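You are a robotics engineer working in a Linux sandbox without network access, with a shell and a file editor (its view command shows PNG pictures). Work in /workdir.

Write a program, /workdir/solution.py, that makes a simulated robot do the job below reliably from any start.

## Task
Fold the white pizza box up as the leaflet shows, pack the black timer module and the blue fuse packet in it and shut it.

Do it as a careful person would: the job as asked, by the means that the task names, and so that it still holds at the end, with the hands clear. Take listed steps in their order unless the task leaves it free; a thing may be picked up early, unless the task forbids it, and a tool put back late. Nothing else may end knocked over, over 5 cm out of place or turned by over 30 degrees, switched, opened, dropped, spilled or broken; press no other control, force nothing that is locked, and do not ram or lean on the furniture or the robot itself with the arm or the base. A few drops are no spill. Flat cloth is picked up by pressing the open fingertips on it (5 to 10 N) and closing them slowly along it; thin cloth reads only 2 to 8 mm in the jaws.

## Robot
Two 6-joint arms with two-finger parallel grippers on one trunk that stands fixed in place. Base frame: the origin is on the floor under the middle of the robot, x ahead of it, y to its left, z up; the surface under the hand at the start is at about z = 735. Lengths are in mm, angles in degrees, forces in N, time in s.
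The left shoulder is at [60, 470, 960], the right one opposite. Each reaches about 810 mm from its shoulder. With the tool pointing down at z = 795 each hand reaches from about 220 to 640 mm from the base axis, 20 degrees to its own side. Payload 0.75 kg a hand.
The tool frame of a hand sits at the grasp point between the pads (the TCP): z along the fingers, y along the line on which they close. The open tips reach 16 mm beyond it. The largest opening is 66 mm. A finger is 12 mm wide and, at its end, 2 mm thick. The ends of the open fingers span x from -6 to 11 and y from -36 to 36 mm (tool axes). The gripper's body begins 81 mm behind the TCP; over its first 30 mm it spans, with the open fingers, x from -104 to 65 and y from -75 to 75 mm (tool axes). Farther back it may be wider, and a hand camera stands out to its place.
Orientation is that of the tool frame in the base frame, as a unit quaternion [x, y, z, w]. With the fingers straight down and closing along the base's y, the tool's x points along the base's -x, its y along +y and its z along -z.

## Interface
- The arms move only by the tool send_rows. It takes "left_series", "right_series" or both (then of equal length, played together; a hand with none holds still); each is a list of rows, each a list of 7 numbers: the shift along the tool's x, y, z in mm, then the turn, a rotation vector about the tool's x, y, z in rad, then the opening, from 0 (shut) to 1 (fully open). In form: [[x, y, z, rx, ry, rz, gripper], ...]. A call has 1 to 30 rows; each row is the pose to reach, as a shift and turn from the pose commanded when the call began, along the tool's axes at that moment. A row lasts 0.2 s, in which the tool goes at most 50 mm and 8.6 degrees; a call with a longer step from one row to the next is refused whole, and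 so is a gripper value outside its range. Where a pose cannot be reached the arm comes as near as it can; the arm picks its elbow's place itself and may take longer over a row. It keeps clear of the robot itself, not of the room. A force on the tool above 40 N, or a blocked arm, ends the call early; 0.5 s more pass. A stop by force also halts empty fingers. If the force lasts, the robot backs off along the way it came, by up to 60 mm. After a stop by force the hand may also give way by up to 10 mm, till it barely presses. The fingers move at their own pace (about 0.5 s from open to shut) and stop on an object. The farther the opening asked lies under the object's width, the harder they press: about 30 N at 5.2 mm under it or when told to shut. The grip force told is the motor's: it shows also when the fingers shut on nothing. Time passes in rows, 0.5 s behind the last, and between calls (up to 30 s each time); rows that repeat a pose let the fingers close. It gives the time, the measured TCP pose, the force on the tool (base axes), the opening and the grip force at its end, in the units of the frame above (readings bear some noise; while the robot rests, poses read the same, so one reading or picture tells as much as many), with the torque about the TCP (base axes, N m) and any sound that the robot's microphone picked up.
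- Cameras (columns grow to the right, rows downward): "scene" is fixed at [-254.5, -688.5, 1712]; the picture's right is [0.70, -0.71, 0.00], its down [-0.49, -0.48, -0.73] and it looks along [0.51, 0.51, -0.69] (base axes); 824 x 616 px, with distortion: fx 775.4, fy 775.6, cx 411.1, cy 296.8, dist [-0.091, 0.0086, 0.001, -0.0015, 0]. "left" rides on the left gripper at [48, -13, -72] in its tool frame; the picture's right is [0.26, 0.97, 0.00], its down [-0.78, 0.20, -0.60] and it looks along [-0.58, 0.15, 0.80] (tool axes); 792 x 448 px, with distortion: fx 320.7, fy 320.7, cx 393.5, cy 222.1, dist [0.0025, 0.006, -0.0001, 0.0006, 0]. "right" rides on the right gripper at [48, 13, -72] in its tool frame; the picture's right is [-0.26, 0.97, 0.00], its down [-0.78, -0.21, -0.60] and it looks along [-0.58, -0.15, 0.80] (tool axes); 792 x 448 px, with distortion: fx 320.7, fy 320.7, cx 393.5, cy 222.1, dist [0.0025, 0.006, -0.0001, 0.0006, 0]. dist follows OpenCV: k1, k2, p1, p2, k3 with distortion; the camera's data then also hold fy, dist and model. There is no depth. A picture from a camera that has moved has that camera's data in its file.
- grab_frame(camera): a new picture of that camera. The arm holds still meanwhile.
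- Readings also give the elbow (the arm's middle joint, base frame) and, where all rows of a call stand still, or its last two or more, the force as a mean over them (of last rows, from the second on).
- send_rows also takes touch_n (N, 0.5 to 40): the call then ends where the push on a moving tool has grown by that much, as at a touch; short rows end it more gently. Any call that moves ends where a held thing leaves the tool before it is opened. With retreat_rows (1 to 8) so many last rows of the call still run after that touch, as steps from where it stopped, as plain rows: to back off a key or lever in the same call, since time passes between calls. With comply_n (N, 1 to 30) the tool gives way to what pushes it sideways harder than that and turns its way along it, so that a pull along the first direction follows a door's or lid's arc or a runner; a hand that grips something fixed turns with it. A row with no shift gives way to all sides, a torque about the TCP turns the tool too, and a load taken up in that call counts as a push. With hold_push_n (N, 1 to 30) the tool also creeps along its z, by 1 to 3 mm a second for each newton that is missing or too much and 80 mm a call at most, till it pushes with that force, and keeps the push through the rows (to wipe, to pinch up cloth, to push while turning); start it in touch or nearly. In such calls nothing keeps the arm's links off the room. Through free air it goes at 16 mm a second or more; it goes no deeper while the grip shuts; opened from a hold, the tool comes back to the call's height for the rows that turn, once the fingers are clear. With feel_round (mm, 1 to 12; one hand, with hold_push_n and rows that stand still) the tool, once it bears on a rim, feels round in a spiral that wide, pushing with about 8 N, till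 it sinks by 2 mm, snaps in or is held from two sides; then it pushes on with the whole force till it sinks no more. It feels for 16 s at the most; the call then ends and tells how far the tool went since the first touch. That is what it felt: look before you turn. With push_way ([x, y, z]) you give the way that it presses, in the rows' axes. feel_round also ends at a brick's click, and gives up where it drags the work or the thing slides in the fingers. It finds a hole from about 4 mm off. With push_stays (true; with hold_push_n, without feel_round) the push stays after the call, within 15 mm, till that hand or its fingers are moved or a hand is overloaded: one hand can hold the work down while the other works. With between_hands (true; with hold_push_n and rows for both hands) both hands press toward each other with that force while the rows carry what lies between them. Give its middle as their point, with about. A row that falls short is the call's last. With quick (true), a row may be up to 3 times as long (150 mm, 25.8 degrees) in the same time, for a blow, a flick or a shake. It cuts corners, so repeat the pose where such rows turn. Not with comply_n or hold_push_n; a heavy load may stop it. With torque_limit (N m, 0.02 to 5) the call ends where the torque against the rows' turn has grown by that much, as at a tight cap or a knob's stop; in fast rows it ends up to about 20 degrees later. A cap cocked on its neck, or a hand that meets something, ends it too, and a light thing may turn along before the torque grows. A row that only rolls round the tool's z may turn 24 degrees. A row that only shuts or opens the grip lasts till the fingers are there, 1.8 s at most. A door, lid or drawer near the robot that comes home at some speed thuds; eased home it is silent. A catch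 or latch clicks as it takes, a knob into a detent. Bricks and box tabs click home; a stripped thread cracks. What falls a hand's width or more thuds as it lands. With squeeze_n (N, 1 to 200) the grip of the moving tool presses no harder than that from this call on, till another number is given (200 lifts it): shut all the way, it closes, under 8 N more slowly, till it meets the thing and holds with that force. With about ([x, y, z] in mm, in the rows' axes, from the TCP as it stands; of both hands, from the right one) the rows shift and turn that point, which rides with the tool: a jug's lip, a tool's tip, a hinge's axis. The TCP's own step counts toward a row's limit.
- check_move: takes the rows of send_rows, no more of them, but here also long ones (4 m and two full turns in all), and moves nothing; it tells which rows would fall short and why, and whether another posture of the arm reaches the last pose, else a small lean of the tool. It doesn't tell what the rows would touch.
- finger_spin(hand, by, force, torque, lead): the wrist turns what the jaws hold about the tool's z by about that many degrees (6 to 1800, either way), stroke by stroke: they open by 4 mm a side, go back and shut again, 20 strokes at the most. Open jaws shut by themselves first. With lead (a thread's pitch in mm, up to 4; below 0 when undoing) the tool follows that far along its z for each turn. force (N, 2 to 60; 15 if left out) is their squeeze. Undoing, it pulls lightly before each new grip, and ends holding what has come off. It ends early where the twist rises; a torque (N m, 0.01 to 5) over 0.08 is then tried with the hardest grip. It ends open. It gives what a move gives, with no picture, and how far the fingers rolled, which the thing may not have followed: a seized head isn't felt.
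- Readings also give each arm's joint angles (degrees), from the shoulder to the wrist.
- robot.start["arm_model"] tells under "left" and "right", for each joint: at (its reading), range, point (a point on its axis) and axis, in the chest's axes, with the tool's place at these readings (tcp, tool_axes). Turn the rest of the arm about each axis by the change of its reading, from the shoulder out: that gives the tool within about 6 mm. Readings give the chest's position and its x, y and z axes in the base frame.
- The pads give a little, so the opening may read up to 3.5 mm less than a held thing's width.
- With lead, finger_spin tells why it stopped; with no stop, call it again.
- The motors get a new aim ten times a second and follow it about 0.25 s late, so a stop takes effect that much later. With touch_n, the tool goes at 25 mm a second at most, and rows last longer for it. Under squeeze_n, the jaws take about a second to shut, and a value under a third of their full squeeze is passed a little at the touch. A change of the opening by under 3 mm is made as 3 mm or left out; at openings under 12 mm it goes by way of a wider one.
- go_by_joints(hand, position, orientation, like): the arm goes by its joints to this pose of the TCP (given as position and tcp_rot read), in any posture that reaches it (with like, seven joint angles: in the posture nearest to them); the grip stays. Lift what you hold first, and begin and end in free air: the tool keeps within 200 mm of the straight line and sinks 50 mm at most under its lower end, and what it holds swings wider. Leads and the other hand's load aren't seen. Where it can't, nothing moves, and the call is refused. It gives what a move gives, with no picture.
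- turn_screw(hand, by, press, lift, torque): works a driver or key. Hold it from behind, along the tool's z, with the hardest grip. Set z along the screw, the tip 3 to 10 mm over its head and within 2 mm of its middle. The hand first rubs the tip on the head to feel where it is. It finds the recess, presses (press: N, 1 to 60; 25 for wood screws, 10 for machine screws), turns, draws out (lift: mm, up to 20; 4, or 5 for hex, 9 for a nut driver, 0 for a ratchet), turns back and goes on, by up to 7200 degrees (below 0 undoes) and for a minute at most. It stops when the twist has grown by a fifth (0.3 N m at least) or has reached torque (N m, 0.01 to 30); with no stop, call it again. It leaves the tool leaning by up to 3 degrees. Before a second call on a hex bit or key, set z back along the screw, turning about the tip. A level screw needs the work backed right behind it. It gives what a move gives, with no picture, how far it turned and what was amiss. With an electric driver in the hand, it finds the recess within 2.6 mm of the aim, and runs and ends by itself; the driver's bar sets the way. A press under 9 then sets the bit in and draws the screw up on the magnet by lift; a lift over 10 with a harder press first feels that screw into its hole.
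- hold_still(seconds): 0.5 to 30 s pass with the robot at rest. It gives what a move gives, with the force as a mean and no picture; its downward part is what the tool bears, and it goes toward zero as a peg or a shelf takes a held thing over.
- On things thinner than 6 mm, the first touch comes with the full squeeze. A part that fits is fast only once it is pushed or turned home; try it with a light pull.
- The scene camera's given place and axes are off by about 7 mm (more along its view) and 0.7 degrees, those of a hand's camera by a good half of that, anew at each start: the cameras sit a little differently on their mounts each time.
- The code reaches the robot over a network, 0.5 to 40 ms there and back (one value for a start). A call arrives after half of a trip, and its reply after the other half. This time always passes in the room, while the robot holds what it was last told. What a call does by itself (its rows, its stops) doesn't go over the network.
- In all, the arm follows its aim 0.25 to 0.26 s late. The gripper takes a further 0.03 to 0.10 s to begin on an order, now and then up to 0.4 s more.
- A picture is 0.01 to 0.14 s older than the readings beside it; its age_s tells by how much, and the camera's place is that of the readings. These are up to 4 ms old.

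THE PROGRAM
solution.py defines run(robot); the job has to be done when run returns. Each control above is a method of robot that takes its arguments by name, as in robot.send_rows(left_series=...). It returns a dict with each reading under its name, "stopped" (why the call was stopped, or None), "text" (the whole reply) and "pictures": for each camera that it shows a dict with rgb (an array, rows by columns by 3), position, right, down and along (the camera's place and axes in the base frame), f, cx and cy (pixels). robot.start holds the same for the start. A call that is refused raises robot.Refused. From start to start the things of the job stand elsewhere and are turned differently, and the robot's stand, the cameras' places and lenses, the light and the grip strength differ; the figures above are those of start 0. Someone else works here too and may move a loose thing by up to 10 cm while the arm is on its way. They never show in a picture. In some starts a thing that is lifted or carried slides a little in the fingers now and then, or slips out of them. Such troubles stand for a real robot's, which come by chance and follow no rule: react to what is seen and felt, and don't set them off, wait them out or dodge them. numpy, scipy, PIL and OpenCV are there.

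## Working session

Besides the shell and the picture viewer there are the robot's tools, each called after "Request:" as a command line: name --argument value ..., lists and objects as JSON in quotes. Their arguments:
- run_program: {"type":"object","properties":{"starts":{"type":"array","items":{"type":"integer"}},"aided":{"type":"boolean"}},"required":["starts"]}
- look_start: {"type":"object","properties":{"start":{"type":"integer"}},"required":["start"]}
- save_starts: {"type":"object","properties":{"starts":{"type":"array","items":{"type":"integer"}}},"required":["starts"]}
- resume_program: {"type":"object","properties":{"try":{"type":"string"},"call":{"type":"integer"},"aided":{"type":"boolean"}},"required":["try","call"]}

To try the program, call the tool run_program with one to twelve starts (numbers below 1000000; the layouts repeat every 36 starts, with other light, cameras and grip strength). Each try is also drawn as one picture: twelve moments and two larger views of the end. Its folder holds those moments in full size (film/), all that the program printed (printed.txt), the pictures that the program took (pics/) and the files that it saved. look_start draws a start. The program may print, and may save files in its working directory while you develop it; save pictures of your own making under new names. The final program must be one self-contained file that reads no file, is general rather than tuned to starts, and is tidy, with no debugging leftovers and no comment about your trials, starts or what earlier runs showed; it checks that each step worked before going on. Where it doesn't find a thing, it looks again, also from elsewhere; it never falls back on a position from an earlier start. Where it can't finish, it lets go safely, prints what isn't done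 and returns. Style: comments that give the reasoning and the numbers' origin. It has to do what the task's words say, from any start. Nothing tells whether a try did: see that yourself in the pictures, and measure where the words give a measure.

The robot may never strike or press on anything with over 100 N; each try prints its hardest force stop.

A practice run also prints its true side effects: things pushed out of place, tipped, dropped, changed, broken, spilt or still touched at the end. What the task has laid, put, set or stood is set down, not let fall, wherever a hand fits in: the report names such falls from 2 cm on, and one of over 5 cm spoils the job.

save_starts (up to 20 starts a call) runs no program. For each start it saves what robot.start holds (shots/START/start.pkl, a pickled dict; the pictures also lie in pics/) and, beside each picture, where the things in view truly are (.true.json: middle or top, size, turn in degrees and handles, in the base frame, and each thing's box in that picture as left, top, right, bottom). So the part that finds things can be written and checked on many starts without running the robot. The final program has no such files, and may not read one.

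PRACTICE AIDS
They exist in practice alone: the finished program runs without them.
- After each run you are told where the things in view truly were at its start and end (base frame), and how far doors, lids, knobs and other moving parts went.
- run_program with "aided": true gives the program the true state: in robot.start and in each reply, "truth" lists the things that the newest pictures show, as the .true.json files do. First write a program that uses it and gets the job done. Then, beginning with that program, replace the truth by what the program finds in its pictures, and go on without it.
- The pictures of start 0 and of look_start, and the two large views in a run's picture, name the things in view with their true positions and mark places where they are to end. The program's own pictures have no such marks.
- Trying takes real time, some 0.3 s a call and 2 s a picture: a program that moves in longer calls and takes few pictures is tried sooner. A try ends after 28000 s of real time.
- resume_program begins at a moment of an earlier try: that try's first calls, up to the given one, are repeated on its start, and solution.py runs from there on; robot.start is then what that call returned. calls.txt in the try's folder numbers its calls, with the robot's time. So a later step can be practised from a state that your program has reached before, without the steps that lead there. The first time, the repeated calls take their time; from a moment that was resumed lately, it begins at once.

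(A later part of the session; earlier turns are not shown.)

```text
truly, parts that move: white pizza box left side turns from 90 (shut) to 0 (open) degrees: 0 at the start, 0 to 140.6 on the way, 89 at the end; white pizza box left back ear turns from 90 (shut) to 0 (open) degrees: 0 at the start, -13.3 to 151.9 on the way, 87.1 at the end; white pizza box back wall turns from 90 (shut) to 0 (open) degrees: -0 at the start, -0.4 to 13.5 on the way, 0 at the end; white pizza box left front ear turns from 90 (shut) to 0 (open) degrees: -0 at the start, -13.4 to 146.4 on the way, 89.5 at the end; white pizza box left lid wing turns from 90 (shut) to 0 (open) degrees: 0 at the start, 0 to 8.9 on the way, 1.2 at the end; white pizza box front wall turns from 90 (shut) to 0 (open) degrees: -0 at the start, -0.1 to 92.1 on the way, 89.4 at the end; white pizza box inner wall turns from 90 (shut) to 0 (open) degrees: 0 at the start, 0 to 121.4 on the way, 98.9 at the end; white pizza box lid turns from 90 (shut) to 0 (open) degrees: -0 at the start, -0.1 to 4.3 on the way, -0.1 at the end
          ~~~~~~~~^^^^^^^^^^^^^^^^^^^^^^^^^^^^^^^^
  File "solution.py", line 2061, in finish
    raise Trouble(f'this step did not work: {step}')
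<run_path>.Trouble: this step did not work: tip flap

start 5: the program ran to its end; ended at 1208 s after 492 calls; force stops 0; side effects: none; picture: runs/051_start5/film.png
truly, at the start (base frame, mm): white pizza box middle [389.0, 1.0, 736.0], turned -2.0 degrees; black timer module middle [470.0, -244.0, 752.0], turned -94.0 degrees; white pizza box inside top [389.0, 2.0, 738.0], turned -2.0 degrees; blue fuse packet middle [390.0, -239.0, 752.0], turned -94.0 degrees; small goods board middle [425.0, -241.0, 739.0], turned -94.0 degrees; white pizza box left back ear middle [279.0, 87.0, 736.0], turned to 0.0 degrees (shut 90.0, open 0.0); white pizza box left side middle [276.0, 5.0, 736.0], turned to 0.0 degrees (shut 90.0, open 0.0); white pizza box left lid wing middle [292.0, 168.0, 736.0], turned to 0.0 degrees (shut 90.0, open 0.0); white pizza box back wall middle [392.0, 84.0, 736.0], turned to -0.0 degrees (shut 90.0, open 0.0); white pizza box left front ear middle [273.0, -80.0, 736.0], turned to -0.0 degrees (shut 90.0, open 0.0); yellow towel middle [609.0, -437.0, 759.0], its own corners [[627.0, -353.0, 738.0], [683.0, -443.0, 740.0], [641.0, -587.0, 748.0], [632.0, -372.0, 775.0]], 24% lying open; white pizza box lid middle [395.0, 162.0, 736.0], turned to -0.0 degrees (shut 90.0, open 0.0); white pizza box front wall middle [386.0, -82.0, 736.0], turned to -0.0 degrees (shut 90.0, open 0.0); white pizza box inner wall middle [384.0, -132.0, 736.0], turned to 0.0 degrees (shut 90.0, open 0.0); white pizza box wall top middle [385.0, -107.0, 736.0], turned to -0.0 degrees (shut 90.0, open 0.0); white pizza box lid flap middle [397.0, 235.0, 736.0], turned to 0.0 degrees (shut 90.0, open 0.0)
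truly, at the end (base frame, mm): white pizza box middle [344.0, -79.0, 736.0], turned 10.0 degrees; white pizza box inside top [344.0, -77.0, 738.0], turned 10.0 degrees; white pizza box left lid wing middle [260.0, -88.0, 762.0], turned to 99.5 degrees (shut 90.0, open 0.0); white pizza box left side middle [254.0, -94.0, 758.0], turned to 89.7 degrees (shut 90.0, open 0.0); white pizza box wall top middle [354.0, -136.0, 780.0], turned to 85.1 degrees (shut 90.0, open 0.0); white pizza box lid middle [343.0, -72.0, 778.0], turned to 94.7 degrees (shut 90.0, open 0.0); white pizza box left back ear middle [268.0, -32.0, 758.0], turned to 89.3 degrees (shut 90.0, open 0.0); white pizza box lid flap middle [353.0, -128.0, 758.0], turned to 84.9 degrees (shut 90.0, open 0.0); white pizza box inner wall middle [354.0, -133.0, 759.0], turned to 93.9 degrees (shut 90.0, open 0.0); white pizza box front wall middle [355.0, -140.0, 758.0], turned to 89.3 degrees (shut 90.0, open 0.0); white pizza box back wall middle [334.0, -17.0, 758.0], turned to 87.3 degrees (shut 90.0, open 0.0); white pizza box right side middle [435.0, -63.0, 758.0], turned to 89.7 degrees (shut 90.0, open 0.0); small goods board middle [425.0, -241.0, 739.0], turned -94.0 degrees
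truly, parts that move: white pizza box left back ear turns from 90 (shut) to 0 (open) degrees: 0 at the start, -18.2 to 152.6 on the way, 89.3 at the end; white pizza box left side turns from 90 (shut) to 0 (open) degrees: 0 at the start, 0 to 142.4 on the way, 89.7 at the end; white pizza box left lid wing turns from 90 (shut) to 0 (open) degrees: 0 at the start, 0 to 168.3 on the way, 99.5 at the end; white pizza box back wall turns from 90 (shut) to 0 (open) degrees: -0 at the start, -5.2 to 90.6 on the way, 87.3 at the end; white pizza box left front ear turns from 90 (shut) to 0 (open) degrees: -0 at the start, -18.3 to 146.1 on the way, 89.5 at the end; white pizza box lid turns from 90 (shut) to 0 (open) degrees: -0 at the start, -1.4 to 94.7 on the way, 94.7 at the end; white pizza box front wall turns from 90 (shut) to 0 (open) degrees: -0 at the start, -0.1 to 91.3 on the way, 89.3 at the end; white pizza box inner wall turns from 90 (shut) to 0 (open) degrees: 0 at the start, 0 to 109.8 on the way, 93.9 at the end

start 6: the program ran to its end; ended at 1418 s after 603 calls; force stops 1, the hardest at 41 N; side effects: none; picture: runs/051_start6/film.png
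truly, at the start (base frame, mm): white pizza box middle [422.0, 74.0, 736.0], turned -35.0 degrees; black timer module middle [417.0, -329.0, 752.0], turned 161.0 degrees; white pizza box inside top [423.0, 75.0, 738.0], turned -35.0 degrees; blue fuse packet middle [442.0, -254.0, 752.0], turned 161.0 degrees; white pizza box left side middle [328.0, 138.0, 736.0], turned to 0.0 degrees (shut 90.0, open 0.0); white pizza box left front ear middle [280.0, 68.0, 736.0], turned to -0.0 degrees (shut 90.0, open 0.0); white pizza box front wall middle [374.0, 5.0, 736.0], turned to -0.0 degrees (shut 90.0, open 0.0); white pizza box wall top middle [360.0, -15.0, 736.0], turned to -0.0 degrees (shut 90.0, open 0.0); white pizza box inner wall middle [346.0, -35.0, 736.0], turned to 0.0 degrees (shut 90.0, open 0.0); white pizza box left back ear middle [375.0, 206.0, 736.0], turned to 0.0 degrees (shut 90.0, open 0.0); white pizza box back wall middle [469.0, 143.0, 736.0], turned to -0.0 degrees (shut 90.0, open 0.0); small goods board middle [431.0, -287.0, 739.0], turned 161.0 degrees; white pizza box right side middle [515.0, 10.0, 736.0], turned to 0.0 degrees (shut 90.0, open 0.0); white pizza box right front ear middle [466.0, -60.0, 736.0], turned to -0.0 degrees (shut 90.0, open 0.0); white pizza box left lid wing middle [430.0, 267.0, 736.0], turned to 0.0 degrees (shut 90.0, open 0.0); white pizza box lid middle [513.0, 207.0, 736.0], turned to -0.0 degrees (shut 90.0, open 0.0)
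truly, at the end (base frame, mm): white pizza box middle [373.0, 83.0, 736.0], turned 151.0 degrees; white pizza box inside top [372.0, 82.0, 738.0], turned 151.0 degrees; white pizza box right lid wing middle [296.0, 120.0, 762.0], turned to 97.1 degrees (shut 90.0, open 0.0); white pizza box lid middle [370.0, 77.0, 777.0], turned to 94.8 degrees (shut 90.0, open 0.0); white pizza box right side middle [293.0, 127.0, 758.0], turned to 89.7 degrees (shut 90.0, open 0.0); white pizza box wall top middle [401.0, 134.0, 780.0], turned to 88.2 degrees (shut 90.0, open 0.0); white pizza box right back ear middle [286.0, 64.0, 758.0], turned to 89.9 degrees (shut 90.0, open 0.0); white pizza box lid flap middle [397.0, 127.0, 758.0], turned to 84.7 degrees (shut 90.0, open 0.0); white pizza box inner wall middle [399.0, 131.0, 759.0], turned to 90.9 degrees (shut 90.0, open 0.0); white pizza box front wall middle [403.0, 137.0, 758.0], turned to 89.3 degrees (shut 90.0, open 0.0); white pizza box back wall middle [343.0, 28.0, 758.0], turned to 87.3 degrees (shut 90.0, open 0.0); white pizza box left back ear middle [404.0, 0.0, 758.0], turned to 90.1 degrees (shut 90.0, open 0.0); white pizza box left lid wing middle [446.0, 38.0, 762.0], turned to 94.7 degrees (shut 90.0, open 0.0); white pizza box left side middle [453.0, 39.0, 758.0], turned to 89.7 degrees (shut 90.0, open 0.0); small goods board middle [431.0, -287.0, 739.0], turned 161.0 degrees; box leaflet middle [775.0, -102.0, 868.0], turned -78.0 degrees
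truly, parts that move: white pizza box left side turns from 90 (shut) to 0 (open) degrees: 0 at the start, 0 to 142.3 on the way, 89.7 at the end; white pizza box left front ear turns from 90 (shut) to 0 (open) degrees: -0 at the start, -6 to 145.8 on the way, 90.6 at the end; white pizza box front wall turns from 90 (shut) to 0 (open) degrees: -0 at the start, -0.1 to 93.9 on the way, 89.3 at the end; white pizza box wall top turns from 90 (shut) to 0 (open) degrees: -0 at the start, -0.1 to 96.4 on the way, 88.2 at the end; white pizza box inner wall turns from 90 (shut) to 0 (open) degrees: 0 at the start, -0.1 to 110.1 on the way, 90.9 at the end; white pizza box left back ear turns from 90 (shut) to 0 (open) degrees: 0 at the start, -17.7 to 152.6 on the way, 90.1 at the end; white pizza box back wall turns from 90 (shut) to 0 (open) degrees: -0 at the start, -2.8 to 90.8 on the way, 87.3 at the end; white pizza box right side turns from 90 (shut) to 0 (open) degrees: 0 at the start, 0 to 138.2 on the way, 89.7 at the end

start 7: the program ran to its end; ended at 1022 s after 435 calls; force stops 0; side effects: none; picture: runs/051_start7/film.png
truly, at the start (base frame, mm): white pizza box middle [406.0, 50.0, 736.0], turned 15.0 degrees; black timer module middle [494.0, -220.0, 752.0], turned -84.0 degrees; white pizza box inside top [405.0, 52.0, 738.0], turned 15.0 degrees; blue fuse packet middle [414.0, -229.0, 752.0], turned -84.0 degrees; small goods board middle [449.0, -225.0, 739.0], turned -84.0 degrees; white pizza box back wall middle [384.0, 131.0, 736.0], turned to -0.0 degrees (shut 90.0, open 0.0); white pizza box left side middle [296.0, 21.0, 736.0], turned to 0.0 degrees (shut 90.0, open 0.0); white pizza box left back ear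 middle [275.0, 101.0, 736.0], turned to 0.0 degrees (shut 90.0, open 0.0); white pizza box front wall middle [427.0, -30.0, 736.0], turned to -0.0 degrees (shut 90.0, open 0.0); white pizza box lid middle [365.0, 206.0, 736.0], turned to -0.0 degrees (shut 90.0, open 0.0); white pizza box left lid wing middle [265.0, 182.0, 736.0], turned to 0.0 degrees (shut 90.0, open 0.0); white pizza box left front ear middle [318.0, -61.0, 736.0], turned to -0.0 degrees (shut 90.0, open 0.0); white pizza box wall top middle [433.0, -55.0, 736.0], turned to -0.0 degrees (shut 90.0, open 0.0); white pizza box right side middle [515.0, 79.0, 736.0], turned to 0.0 degrees (shut 90.0, open 0.0); white pizza box right back ear middle [494.0, 159.0, 736.0], turned to 0.0 degrees (shut 90.0, open 0.0); white pizza box inner wall middle [440.0, -78.0, 736.0], turned to 0.0 degrees (shut 90.0, open 0.0)
truly, at the end (base frame, mm): white pizza box middle [528.0, 76.0, 737.0], turned 120.0 degrees; black timer module middle [496.0, -237.0, 752.0], turned -86.0 degrees; white pizza box inside top [527.0, 75.0, 738.0], turned 120.0 degrees; blue fuse packet middle [416.0, -242.0, 752.0], turned -86.0 degrees; white pizza box right back ear middle [444.0, 105.0, 758.0], turned to 87.9 degrees (shut 90.0, open 0.0); white pizza box right side middle [483.0, 155.0, 758.0], turned to 90.0 degrees (shut 90.0, open 0.0); white pizza box wall top middle [579.0, 105.0, 780.0], turned to 79.8 degrees (shut 90.0, open 0.0); white pizza box inner wall middle [576.0, 103.0, 760.0], turned to 99.0 degrees (shut 90.0, open 0.0); white pizza box back wall middle [456.0, 34.0, 737.0], turned to -0.0 degrees (shut 90.0, open 0.0); white pizza box right lid wing middle [335.0, 83.0, 737.0], turned to 1.3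 degrees (shut 90.0, open 0.0); white pizza box front wall middle [582.0, 107.0, 758.0], turned to 89.4 degrees (shut 90.0, open 0.0); white pizza box left back ear middle [511.0, -12.0, 758.0], turned to 88.6 degrees (shut 90.0, open 0.0); white pizza box lid middle [388.0, -5.0, 737.0], turned to 0.0 degrees (shut 90.0, open 0.0); white pizza box lid flap middle [326.0, -41.0, 743.0], turned to 20.9 degrees (shut 90.0, open 0.0); white pizza box left side middle [574.0, -4.0, 758.0], turned to 88.9 degrees (shut 90.0, open 0.0); white pizza box left front ear middle [611.0, 49.0, 759.0], turned to 89.5 degrees (shut 90.0, open 0.0)
truly, parts that move: white pizza box back wall turns from 90 (shut) to 0 (open) degrees: -0 at the start, -4 to 13.7 on the way, -0 at the end; white pizza box left side turns from 90 (shut) to 0 (open) degrees: 0 at the start, 0 to 139.7 on the way, 88.9 at the end; white pizza box left back ear turns from 90 (shut) to 0 (open) degrees: 0 at the start, -11.4 to 153.1 on the way, 88.6 at the end; white pizza box front wall turns from 90 (shut) to 0 (open) degrees: -0 at the start, -0.1 to 91.7 on the way, 89.4 at the end; white pizza box lid turns from 90 (shut) to 0 (open) degrees: -0 at the start, -1 to 4.4 on the way, 0 at the end; white pizza box left lid wing turns from 90 (shut) to 0 (open) degrees: 0 at the start, 0 to 9.1 on the way, 1.2 at the end; white pizza box left front ear turns from 90 (shut) to 0 (open) degrees: -0 at the start, -11.4 to 146.2 on the way, 89.5 at the end; white pizza box wall top turns from 90 (shut) to 0 (open) degrees: -0 at the start, -0.1 to 79.9 on the way, 79.8 at the end
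         ~~~~~~~~^^^^^^^^^^^^^^^^^^^^^^^^^^^^^^^^
  File "solution.py", line 2061, in finish
    raise Trouble(f'this step did not work: {step}')
<run_path>.Trouble: this step did not work: fold flap

start 8: the program ran to its end; ended at 1558 s after 668 calls; force stops 0; side effects: none; picture: runs/051_start8/film.png
truly, at the start (base frame, mm): white pizza box middle [438.0, 47.0, 736.0], turned -2.0 degrees; black timer module middle [412.0, -228.0, 752.0], turned 80.0 degrees; white pizza box inside top [438.0, 49.0, 738.0], turned -2.0 degrees; blue fuse packet middle [490.0, -242.0, 752.0], turned 80.0 degrees; small goods board middle [456.0, -236.0, 739.0], turned 80.0 degrees; white pizza box left back ear middle [328.0, 134.0, 736.0], turned to 0.0 degrees (shut 90.0, open 0.0); white pizza box left side middle [324.0, 52.0, 736.0], turned to 0.0 degrees (shut 90.0, open 0.0); white pizza box left lid wing middle [342.0, 215.0, 736.0], turned to 0.0 degrees (shut 90.0, open 0.0); white pizza box back wall middle [441.0, 130.0, 736.0], turned to -0.0 degrees (shut 90.0, open 0.0); yellow towel middle [659.0, -387.0, 759.0], its own corners [[677.0, -303.0, 738.0], [733.0, -393.0, 740.0], [691.0, -537.0, 748.0], [682.0, -322.0, 775.0]], 24% lying open; white pizza box left front ear middle [321.0, -34.0, 736.0], turned to -0.0 degrees (shut 90.0, open 0.0); white pizza box lid middle [444.0, 208.0, 736.0], turned to -0.0 degrees (shut 90.0, open 0.0); white pizza box front wall middle [434.0, -36.0, 736.0], turned to -0.0 degrees (shut 90.0, open 0.0); white pizza box inner wall middle [432.0, -86.0, 736.0], turned to 0.0 degrees (shut 90.0, open 0.0); white pizza box wall top middle [433.0, -61.0, 736.0], turned to -0.0 degrees (shut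 90.0, open 0.0); white pizza box lid flap middle [448.0, 281.0, 736.0], turned to 0.0 degrees (shut 90.0, open 0.0)
truly, at the end (base frame, mm): white pizza box inside top [400.0, -19.0, 738.0], turned -1.0 degrees; white pizza box wall top middle [399.0, -79.0, 780.0], turned to 86.9 degrees (shut 90.0, open 0.0); white pizza box front wall middle [399.0, -83.0, 758.0], turned to 89.3 degrees (shut 90.0, open 0.0); white pizza box inner wall middle [399.0, -76.0, 759.0], turned to 92.1 degrees (shut 90.0, open 0.0); white pizza box lid middle [400.0, -14.0, 776.0], turned to 95.9 degrees (shut 90.0, open 0.0); white pizza box back wall middle [401.0, 42.0, 758.0], turned to 87.5 degrees (shut 90.0, open 0.0); white pizza box lid flap middle [399.0, -71.0, 756.0], turned to 83.7 degrees (shut 90.0, open 0.0); white pizza box left lid wing middle [313.0, -15.0, 760.0], turned to 91.1 degrees (shut 90.0, open 0.0); white pizza box left side middle [308.0, -20.0, 758.0], turned to 90.3 degrees (shut 90.0, open 0.0); white pizza box right lid wing middle [486.0, -17.0, 760.0], turned to 95.0 degrees (shut 90.0, open 0.0); white pizza box right side middle [491.0, -22.0, 758.0], turned to 89.8 degrees (shut 90.0, open 0.0); small goods board middle [476.0, -265.0, 739.0], turned 80.0 degrees
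truly, parts that move: white pizza box left back ear turns from 90 (shut) to 0 (open) degrees: 0 at the start, -11.7 to 153.2 on the way, 89.5 at the end; white pizza box left side turns from 90 (shut) to 0 (open) degrees: 0 at the start, 0 to 139.8 on the way, 90.3 at the end; white pizza box left lid wing turns from 90 (shut) to 0 (open) degrees: 0 at the start, 0 to 156.6 on the way, 91.1 at the end; white pizza box back wall turns from 90 (shut) to 0 (open) degrees: -0 at the start, -5.1 to 90.6 on the way, 87.5 at the end; white pizza box left front ear turns from 90 (shut) to 0 (open) degrees: -0 at the start, -11.7 to 146 on the way, 89.5 at the end; white pizza box lid turns from 90 (shut) to 0 (open) degrees: -0 at the start, -1.3 to 95.9 on the way, 95.9 at the end; white pizza box front wall turns from 90 (shut) to 0 (open) degrees: -0 at the start, -0.2 to 90.8 on the way, 89.3 at the end; white pizza box inner wall turns from 90 (shut) to 0 (open) degrees: 0 at the start, -0.1 to 110.2 on the way, 92.1 at the end

start 9: the program ran to its end; ended at 1132 s after 487 calls; force stops 0; side effects: none; picture: runs/051_start9/film.png
truly, at the start (base frame, mm): white pizza box middle [462.0, 38.0, 736.0], turned -18.0 degrees; black timer module middle [396.0, -249.0, 752.0], turned -18.0 degrees; white pizza box inside top [462.0, 39.0, 738.0], turned -18.0 degrees; blue fuse packet middle [371.0, -325.0, 752.0], turned -18.0 degrees; small goods board middle [382.0, -292.0, 739.0], turned -18.0 degrees; white pizza box left front ear middle [328.0, -8.0, 736.0], turned to -0.0 degrees (shut 90.0, open 0.0); white pizza box left side middle [354.0, 73.0, 736.0], turned to 0.0 degrees (shut 90.0, open 0.0); white pizza box inner wall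 middle [420.0, -88.0, 736.0], turned to 0.0 degrees (shut 90.0, open 0.0); white pizza box left back ear middle [380.0, 151.0, 736.0], turned to 0.0 degrees (shut 90.0, open 0.0); white pizza box front wall middle [436.0, -41.0, 736.0], turned to -0.0 degrees (shut 90.0, open 0.0); white pizza box wall top middle [428.0, -65.0, 736.0], turned to -0.0 degrees (shut 90.0, open 0.0); white pizza box back wall middle [488.0, 117.0, 736.0], turned to -0.0 degrees (shut 90.0, open 0.0); white pizza box right front ear middle [542.0, -79.0, 736.0], turned to -0.0 degrees (shut 90.0, open 0.0); white pizza box left lid wing middle [416.0, 226.0, 736.0], turned to 0.0 degrees (shut 90.0, open 0.0); yellow towel middle [609.0, -437.0, 759.0], its own corners [[627.0, -353.0, 738.0], [683.0, -443.0, 740.0], [641.0, -587.0, 748.0], [632.0, -372.0, 775.0]], 24% lying open; white pizza box lid middle [512.0, 191.0, 736.0], turned to -0.0 degrees (shut 90.0, open 0.0)
truly, at the end (base frame, mm): white pizza box middle [400.0, -39.0, 736.0], turned 26.0 degrees; white pizza box inside top [399.0, -37.0, 738.0], turned 26.0 degrees; white pizza box wall top middle [426.0, -91.0, 780.0], turned to 84.2 degrees (shut 90.0, open 0.0); white pizza box left front ear middle [368.0, -120.0, 758.0], turned to 89.5 degrees (shut 90.0, open 0.0); white pizza box left lid wing middle [321.0, -72.0, 762.0], turned to 95.0 degrees (shut 90.0, open 0.0); white pizza box lid middle [397.0, -33.0, 778.0], turned to 94.7 degrees (shut 90.0, open 0.0); white pizza box left side middle [318.0, -79.0, 758.0], turned to 89.7 degrees (shut 90.0, open 0.0); white pizza box inner wall middle [424.0, -88.0, 759.0], turned to 94.8 degrees (shut 90.0, open 0.0); white pizza box front wall middle [427.0,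 -94.0, 758.0], turned to 89.3 degrees (shut 90.0, open 0.0); white pizza box lid flap middle [422.0, -84.0, 758.0], turned to 84.8 degrees (shut 90.0, open 0.0); white pizza box left back ear middle [314.0, -16.0, 758.0], turned to 89.4 degrees (shut 90.0, open 0.0); white pizza box right front ear middle [484.0, -63.0, 758.0], turned to 89.5 degrees (shut 90.0, open 0.0); white pizza box back wall middle [373.0, 17.0, 758.0], turned to 87.2 degrees (shut 90.0, open 0.0); white pizza box right lid wing middle [475.0, 3.0, 762.0], turned to 96.2 degrees (shut 90.0, open 0.0); white pizza box right side middle [482.0, 1.0, 758.0], turned to 89.7 degrees (shut 90.0, open 0.0); small goods board middle [379.0, -297.0, 739.0], turned -16.0 degrees
truly, parts that move: white pizza box left front ear turns from 90 (shut) to 0 (open) degrees: -0 at the start, -12.9 to 147.2 on the way, 89.5 at the end; white pizza box left side turns from 90 (shut) to 0 (open) degrees: 0 at the start, 0 to 140.2 on the way, 89.7 at the end; white pizza box inner wall turns from 90 (shut) to 0 (open) degrees: 0 at the start, 0 to 110.1 on the way, 94.8 at the end; white pizza box left back ear turns from 90 (shut) to 0 (open) degrees: 0 at the start, -12.9 to 152.6 on the way, 89.4 at the end; white pizza box front wall turns from 90 (shut) to 0 (open) degrees: -0 at the start, -0.1 to 91.3 on the way, 89.3 at the end; white pizza box wall top turns from 90 (shut) to 0 (open) degrees: -0 at the start, -0.1 to 84.3 on the way, 84.2 at the end; white pizza box back wall turns from 90 (shut) to 0 (open) degrees: -0 at the start, -2.4 to 90.7 on the way, 87.2 at the end; white pizza box right front ear turns from 90 (shut) to 0 (open) degrees: -0 at the start, -20.2 to 145.4 on the way, 89.5 at the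 end

start 10: the program ran to its end; ended at 1460 s after 668 calls; force stops 3, the hardest at 48 N; side effects: none; picture: runs/051_start10/film.png
truly, at the start (base frame, mm): white pizza box middle [377.0, 115.0, 736.0], turned -13.0 degrees; black timer module middle [384.0, -226.0, 752.0], turned -32.0 degrees; white pizza box inside top [377.0, 116.0, 738.0], turned -13.0 degrees; blue fuse packet middle [342.0, -294.0, 752.0], turned -32.0 degrees; small goods board middle [360.0, -264.0, 739.0], turned -32.0 degrees; white pizza box left side middle [267.0, 140.0, 736.0], turned to 0.0 degrees (shut 90.0, open 0.0); white pizza box back wall middle [396.0, 196.0, 736.0], turned to -0.0 degrees (shut 90.0, open 0.0); white pizza box front wall middle [358.0, 33.0, 736.0], turned to -0.0 degrees (shut 90.0, open 0.0); white pizza box left back ear middle [285.0, 220.0, 736.0], turned to 0.0 degrees (shut 90.0, open 0.0); white pizza box left front ear middle [248.0, 57.0, 736.0], turned to -0.0 degrees (shut 90.0, open 0.0); white pizza box wall top middle [352.0, 9.0, 736.0], turned to -0.0 degrees (shut 90.0, open 0.0); white pizza box inner wall middle [347.0, -15.0, 736.0], turned to 0.0 degrees (shut 90.0, open 0.0); white pizza box right side middle [487.0, 89.0, 736.0], turned to 0.0 degrees (shut 90.0, open 0.0); white pizza box lid middle [413.0, 272.0, 736.0], turned to -0.0 degrees (shut 90.0, open 0.0); white pizza box left lid wing middle [314.0, 297.0, 736.0], turned to 0.0 degrees (shut 90.0, open 0.0); white pizza box right back ear middle [505.0, 170.0, 736.0], turned to 0.0 degrees (shut 90.0, open 0.0)
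truly, at the end (base frame, mm): white pizza box middle [332.0, -74.0, 736.0], turned 0.0 degrees; black timer module middle [291.0, -63.0, 746.0], turned -1.0 degrees; white pizza box inside top [332.0, -72.0, 738.0], turned 0.0 degrees; blue fuse packet middle [373.0, -63.0, 746.0], turned 0.0 degrees; white pizza box lid flap middle [332.0, -33.0, 890.0], turned to 33.3 degrees (shut 90.0, open 0.0); white pizza box left lid wing middle [246.0, -18.0, 823.0], turned to 91.6 degrees (shut 90.0, open 0.0); white pizza box lid middle [332.0, -3.0, 825.0], turned to 54.0 degrees (shut 90.0, open 0.0); white pizza box wall top middle [332.0, -133.0, 780.0], turned to 80.5 degrees (shut 90.0, open 0.0); white pizza box left front ear middle [267.0, -132.0, 759.0], turned to 89.5 degrees (shut 90.0, open 0.0); white pizza box left side middle [240.0, -74.0, 758.0], turned to 88.6 degrees (shut 90.0, open 0.0); white pizza box inner wall middle [332.0, -129.0, 759.0], turned to 98.4 degrees (shut 90.0, open 0.0); white pizza box front wall middle [332.0, -136.0, 758.0], turned to 89.4 degrees (shut 90.0, open 0.0); white pizza box right lid wing middle [419.0, -19.0, 823.0], turned to 92.7 degrees (shut 90.0, open 0.0); white pizza box left back ear middle [265.0, -15.0, 758.0], turned to 88.8 degrees (shut 90.0, open 0.0); white pizza box back wall middle [332.0, 1.0, 754.0], turned to 52.9 degrees (shut 90.0, open 0.0); white pizza box right side middle [423.0, -75.0, 758.0], turned to 90.8 degrees (shut 90.0, open 0.0)
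truly, parts that move: white pizza box left side turns from 90 (shut) to 0 (open) degrees: 0 at the start, 0 to 143.1 on the way, 88.6 at the end; white pizza box back wall turns from 90 (shut) to 0 (open) degrees: -0 at the start, -2.5 to 91.4 on the way, 52.9 at the end; white pizza box front wall turns from 90 (shut) to 0 (open) degrees: -0 at the start, -0.5 to 91.9 on the way, 89.4 at the end; white pizza box left back ear turns from 90 (shut) to 0 (open) degrees: 0 at the start, -20.1 to 152.2 on the way, 88.8 at the end; white pizza box left front ear turns from 90 (shut) to 0 (open) degrees: -0 at the start, -20.1 to 146.2 on the way, 89.5 at the end; white pizza box wall top turns from 90 (shut) to 0 (open) degrees: -0 at the start, -0.1 to 80.6 on the way, 80.5 at the end; white pizza box inner wall turns from 90 (shut) to 0 (open) degrees: 0 at the start, 0 to 121.3 on the way, 98.4 at the end; white pizza box right side turns from 90 (shut) to 0 (open) degrees: 0 at the start, 0 to 139.1 on the way, 90.8 at the end
          ~~~~~~~~^^^^^^^^^^^^^^^^^^^^^^^^^^^^^^^^
  File "solution.py", line 2061, in finish
    raise Trouble(f'this step did not work: {step}')
<run_path>.Trouble: this step did not work: shut lid

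start 28: the program ran to its end; ended at 1506 s after 695 calls; force stops 4, the hardest at 46 N; side effects: none; picture: runs/051_start28/film.png
truly, at the start (base frame, mm): white pizza box middle [387.0, 120.0, 736.0], turned 168.0 degrees; black timer module middle [369.0, -216.0, 752.0], turned 6.0 degrees; white pizza box inside top [387.0, 118.0, 738.0], turned 168.0 degrees; blue fuse packet middle [378.0, -296.0, 752.0], turned 6.0 degrees; white pizza box front wall middle [405.0, 201.0, 736.0], turned to -0.0 degrees (shut 90.0, open 0.0); white pizza box back wall middle [370.0, 38.0, 736.0], turned to -0.0 degrees (shut 90.0, open 0.0); white pizza box wall top middle [410.0, 226.0, 736.0], turned to -0.0 degrees (shut 90.0, open 0.0); white pizza box left side middle [498.0, 96.0, 736.0], turned to 0.0 degrees (shut 90.0, open 0.0); white pizza box right side middle [277.0, 143.0, 736.0], turned to 0.0 degrees (shut 90.0, open 0.0); white pizza box inner wall middle [415.0, 249.0, 736.0], turned to 0.0 degrees (shut 90.0, open 0.0); white pizza box left front ear middle [516.0, 180.0, 736.0], turned to -0.0 degrees (shut 90.0, open 0.0); white pizza box right front ear middle [295.0, 227.0, 736.0], turned to -0.0 degrees (shut 90.0, open 0.0); white pizza box left back ear middle [481.0, 16.0, 736.0], turned to 0.0 degrees (shut 90.0, open 0.0); white pizza box lid middle [354.0, -38.0, 736.0], turned to -0.0 degrees (shut 90.0, open 0.0); white pizza box left lid wing middle [454.0, -62.0, 736.0], turned to 0.0 degrees (shut 90.0, open 0.0); white pizza box lid flap middle [339.0, -110.0, 736.0], turned to 0.0 degrees (shut 90.0, open 0.0)
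truly, at the end (base frame, mm): white pizza box middle [387.0, -60.0, 736.0], turned 2.0 degrees; black timer module middle [350.0, -50.0, 746.0], turned 2.0 degrees; white pizza box inside top [387.0, -58.0, 738.0], turned 2.0 degrees; blue fuse packet middle [426.0, -49.0, 746.0], turned 2.0 degrees; white pizza box lid flap middle [386.0, -15.0, 890.0], turned to 37.8 degrees (shut 90.0, open 0.0); white pizza box wall top middle [390.0, -119.0, 780.0], turned to 81.2 degrees (shut 90.0, open 0.0); white pizza box left lid wing middle [299.0, -6.0, 824.0], turned to 91.0 degrees (shut 90.0, open 0.0); white pizza box lid middle [385.0, 13.0, 825.0], turned to 52.1 degrees (shut 90.0, open 0.0); white pizza box left front ear middle [325.0, -121.0, 758.0], turned to 89.5 degrees (shut 90.0, open 0.0); white pizza box inner wall middle [389.0, -115.0, 759.0], turned to 97.7 degrees (shut 90.0, open 0.0); white pizza box front wall middle [390.0, -122.0, 758.0], turned to 89.4 degrees (shut 90.0, open 0.0); white pizza box left side middle [296.0, -63.0, 758.0], turned to 88.9 degrees (shut 90.0, open 0.0); white pizza box right lid wing middle [472.0, 0.0, 824.0], turned to 92.9 degrees (shut 90.0, open 0.0); white pizza box left back ear middle [318.0, -4.0, 758.0], turned to 88.9 degrees (shut 90.0, open 0.0); white pizza box right side middle [479.0, -57.0, 758.0], turned to 89.6 degrees (shut 90.0, open 0.0); white pizza box back wall middle [385.0, 15.0, 754.0], turned to 52.6 degrees (shut 90.0, open 0.0)
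truly, parts that move: white pizza box front wall turns from 90 (shut) to 0 (open) degrees: -0 at the start, -0.6 to 92 on the way, 89.4 at the end; white pizza box back wall turns from 90 (shut) to 0 (open) degrees: -0 at the start, -1.9 to 91.4 on the way, 52.6 at the end; white pizza box wall top turns from 90 (shut) to 0 (open) degrees: -0 at the start, -0 to 81.5 on the way, 81.2 at the end; white pizza box left side turns from 90 (shut) to 0 (open) degrees: 0 at the start, 0 to 140.3 on the way, 88.9 at the end; white pizza box right side turns from 90 (shut) to 0 (open) degrees: 0 at the start, 0 to 139.3 on the way, 89.6 at the end; white pizza box inner wall turns from 90 (shut) to 0 (open) degrees: 0 at the start, 0 to 116.8 on the way, 97.7 at the end; white pizza box left front ear turns from 90 (shut) to 0 (open) degrees: -0 at the start, -12.4 to 146.1 on the way, 89.5 at the end; white pizza box right front ear turns from 90 (shut) to 0 (open) degrees: -0 at the start, -11.2 to 145.7 on the way, 89.5 at the end
          ~~~~~~~~^^^^^^^^^^^^^^^^^^^^^^^^^^^^^^^^
  File "solution.py", line 2061, in finish
    raise Trouble(f'this step did not work: {step}')
<run_path>.Trouble: this step did not work: shut lid
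```

```bash
cd /workdir && cp -r src src_051; ./sum.py 051 2 3 7 10 28; ls runs/051_start2; tail -5 runs/051_start2/printed.txt; tail -5 runs/051_start2/calls.txt | cut -c1-200
```

```text
== start10 @372,116,-13 S>390,94,-52(miss 23/119) S>385,21,-96(miss 12/141) liftsi-[16r]=15 liftsi+[20l]=14 foldsi-[12l]=85 foldsi+[9r]=82(s85,82) fe+[5r]=85 fe-[4l]=84 be-[6l]=87 be+[7r]=88 !!row 6 (row 6: the arm would meet the robot's body; short by 4.0 mm and 0.0 !! tipfr[7l]=0(s83,83) tipfr[8l]=18(s82,83) D>381,18,-120 D>402,22,-130 <click, click> rollfr[0l]=89/80/99#254 D>479,97,-180 D>482,80,130 tipfl[18l]=18 foldfl[6r]=53 liftwi-[17l]=0 liftwi-[16l]=10 liftwi+[14r]=15 !!the box is no longer where it was!! foldwi+[5l]=15 foldwi+[4l]=93 foldwi-[10r]=96 D>444,37,60 D>319,-62,-0 raisba[8l]=45/0/53/96/93#435 packed pack[18r]=#461 packed pack[13r]=#481 shutli[19l]=52/52/34/94/91#518 {#518 [-0.5 -0.6 -0. ] to+4 in-4 ba-5 li+11 fl-22 135/172 8.2s BAD} shutli[14l]=52/54/32/93/92#549 {#549 [-0.1 -1. -0. ] to+4 in-4 ba-5 li+10 fl-18 be--5 wi-+3 133/168 5.9s BAD} !!row 6 (left hand): 40 N !! shutli[10l]=53/54/33/93/93#588 !!row 8 (left hand): 48 N !! shutli[13l]=53/54/33/92/92(moved 13)#622 D>320,-60,-0 !!row 8 (left hand): 42 N !! shutli[4l]=53/54/33/92/93(moved 14)#666 END <run_path>.Trouble: this step did not work: shut lid | stage 7 done, robot 1122 s, real 1978 s
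/workdir/runs/051_start2 no log
== start28 @391,118,168 S>410,112,-158(miss 25/107) S>390,89,-143(miss 16/63) liftsi+[8l]=11 liftsi-[9r]=14 S>383,82,-141 foldsi+[3r]=83(s14,83) foldsi-[5l]=83 fe-[14l]=84 D>420,119,-160 fe+[10l]=84 D>382,78,-140 be+[14r]=89 D>362,98,-120 D>359,99,-71 D>380,20,-40 be-[21l]=89 tipfr[15l]=19(s83,83) <click, click> rollfr[0r]=89/82/97#295 D>442,-3,30 D>500,-60,60 tipfl[13r]=18 foldfl[9l]=51 !!the box is no longer where it was!! liftwi+[19r]=0 liftwi+[19r]=0 liftwi+[16r]=12 liftwi-[17l]=13 !!the box is no longer where it was!! foldwi-[7r]=13 foldwi-[5r]=92 foldwi+[12l]=98 D>400,-41,20 D>361,-38,-0 raisba[10l]=47/0/52/92/98#479 packed pack[13r]=#506 packed pack[6r]=#531 shutli[18l]=52/52/36/92/97#562 {#562 [ 0.6 0.3 -0. ] li-3 fl+8 122/138 3.7s BAD} !!row 7 (left hand): 46 N !! shutli[12l]=53/52/37/92/97#592 {#592 [-0.4 0.4 -0.2] ba-3 li+4 fl+53 131/163 3.1s BAD} !!row 8 (left hand): 43 N !! shutli[7l]=53/52/34/91/96#624 !!row 7 (left hand): 40 N !! shutli[3l]=53/52/37/91/94#656 {#656 [-0.4 0.3 -0.1] ba-5 li+8 fl-10 wi+-3 132/147 3.6s BAD} !!row 8 (left hand): 43 N !! shutli[5l]=53/52/38/91/93#693 END <run_path>.Trouble: this step did not work: shut lid | stage 7 done, robot 1239 s, real 2093 s
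== start3 @380,11,-6 S>390,-8,-76(miss 37/212) S>381,2,-90 liftsi-[18r]=13 liftsi+[20l]=14 foldsi-[12l]=84 foldsi+[6r]=82(s83,82) fe+[5r]=85 fe-[4l]=85 be-[7l]=87 be+[7r]=88 tipfr[12r]=19(s83,81) D>380,-21,-50 <click, click> rollfr[2r]=89/80/99#247 D>482,-18,60 tipfl[11r]=5 tipfl[10r]=5 tipfl[8r]=5 tipfl[8r]=6 tipfl[8r]=7 END <run_path>.Trouble: this step did not work: tip flap | stage 3 done, robot 581 s, real 1123 s
== start7 @402,51,15 S>444,12,-19(miss 121/191) S>384,-12,-64(miss 49/175) S>365,-2,-78 liftsi-[12r]=13 liftsi+[17l]=15 foldsi-[10l]=83 foldsi+[5r]=85(s83,85) fe+[9r]=84 fe-[3l]=85 be-[14l]=89 be+[4r]=88 tipfr[6l]=19(s83,83) D>378,-2,-50 <click, click> rollfr[2r]=89/80/99#245 D>431,-6,30(miss 12/204) D>480,-20,60 tipfl[11r]=0 tipfl[11r]=6 tipfl[9r]=7 D>525,70,120(miss 11/181) foldfl[9r]=7 tipfl[11l]=20 foldfl[6r]=20 foldfl[3r]=21(moved 36) D>524,76,120 foldfl[3r]=21(moved 13) D>525,77,120 !!the box is no longer where it was!! foldfl[2l]=21 END <run_path>.Trouble: this step did not work: fold flap | stage 3 done, robot 585 s, real 1138 s
calls.txt
film
film.png
pics
printed.txt
solution.py
376 866.2 s send_rows
377 872.8 s send_rows
378 874.1 s send_rows
379 874.1 s grab_frame
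380 874.2 s grab_frame
```

```bash
cd /workdir && ls && wc -l src/*
```

```text
__pycache__
ana.py
cam.py
dry.py
exp.py
fit0.py
fit1.py
fit2.py
fit3.py
geo0.py
gv.py
idk.py
idk2.py
idk3.py
idk4.py
kin.py
lg.sh
lib.py
lib0.py
log.txt
mk.sh
mont.py
pics
py
rec.pkl
rec.py
res.py
runs
shots
sl.sh
solution.py
src
src_041
src_044
src_048
src_049
src_051
start0
sum.py
tmp
top.py
true_poses.npy
    82 src/a_math.py
   359 src/b_arm.py
   133 src/c_box.py
   260 src/d_vision.py
   334 src/e_room.py
   145 src/f_plan.py
   660 src/g_steps.py
   113 src/j_job.py
    98 src/z_debug.py
  2184 total
```

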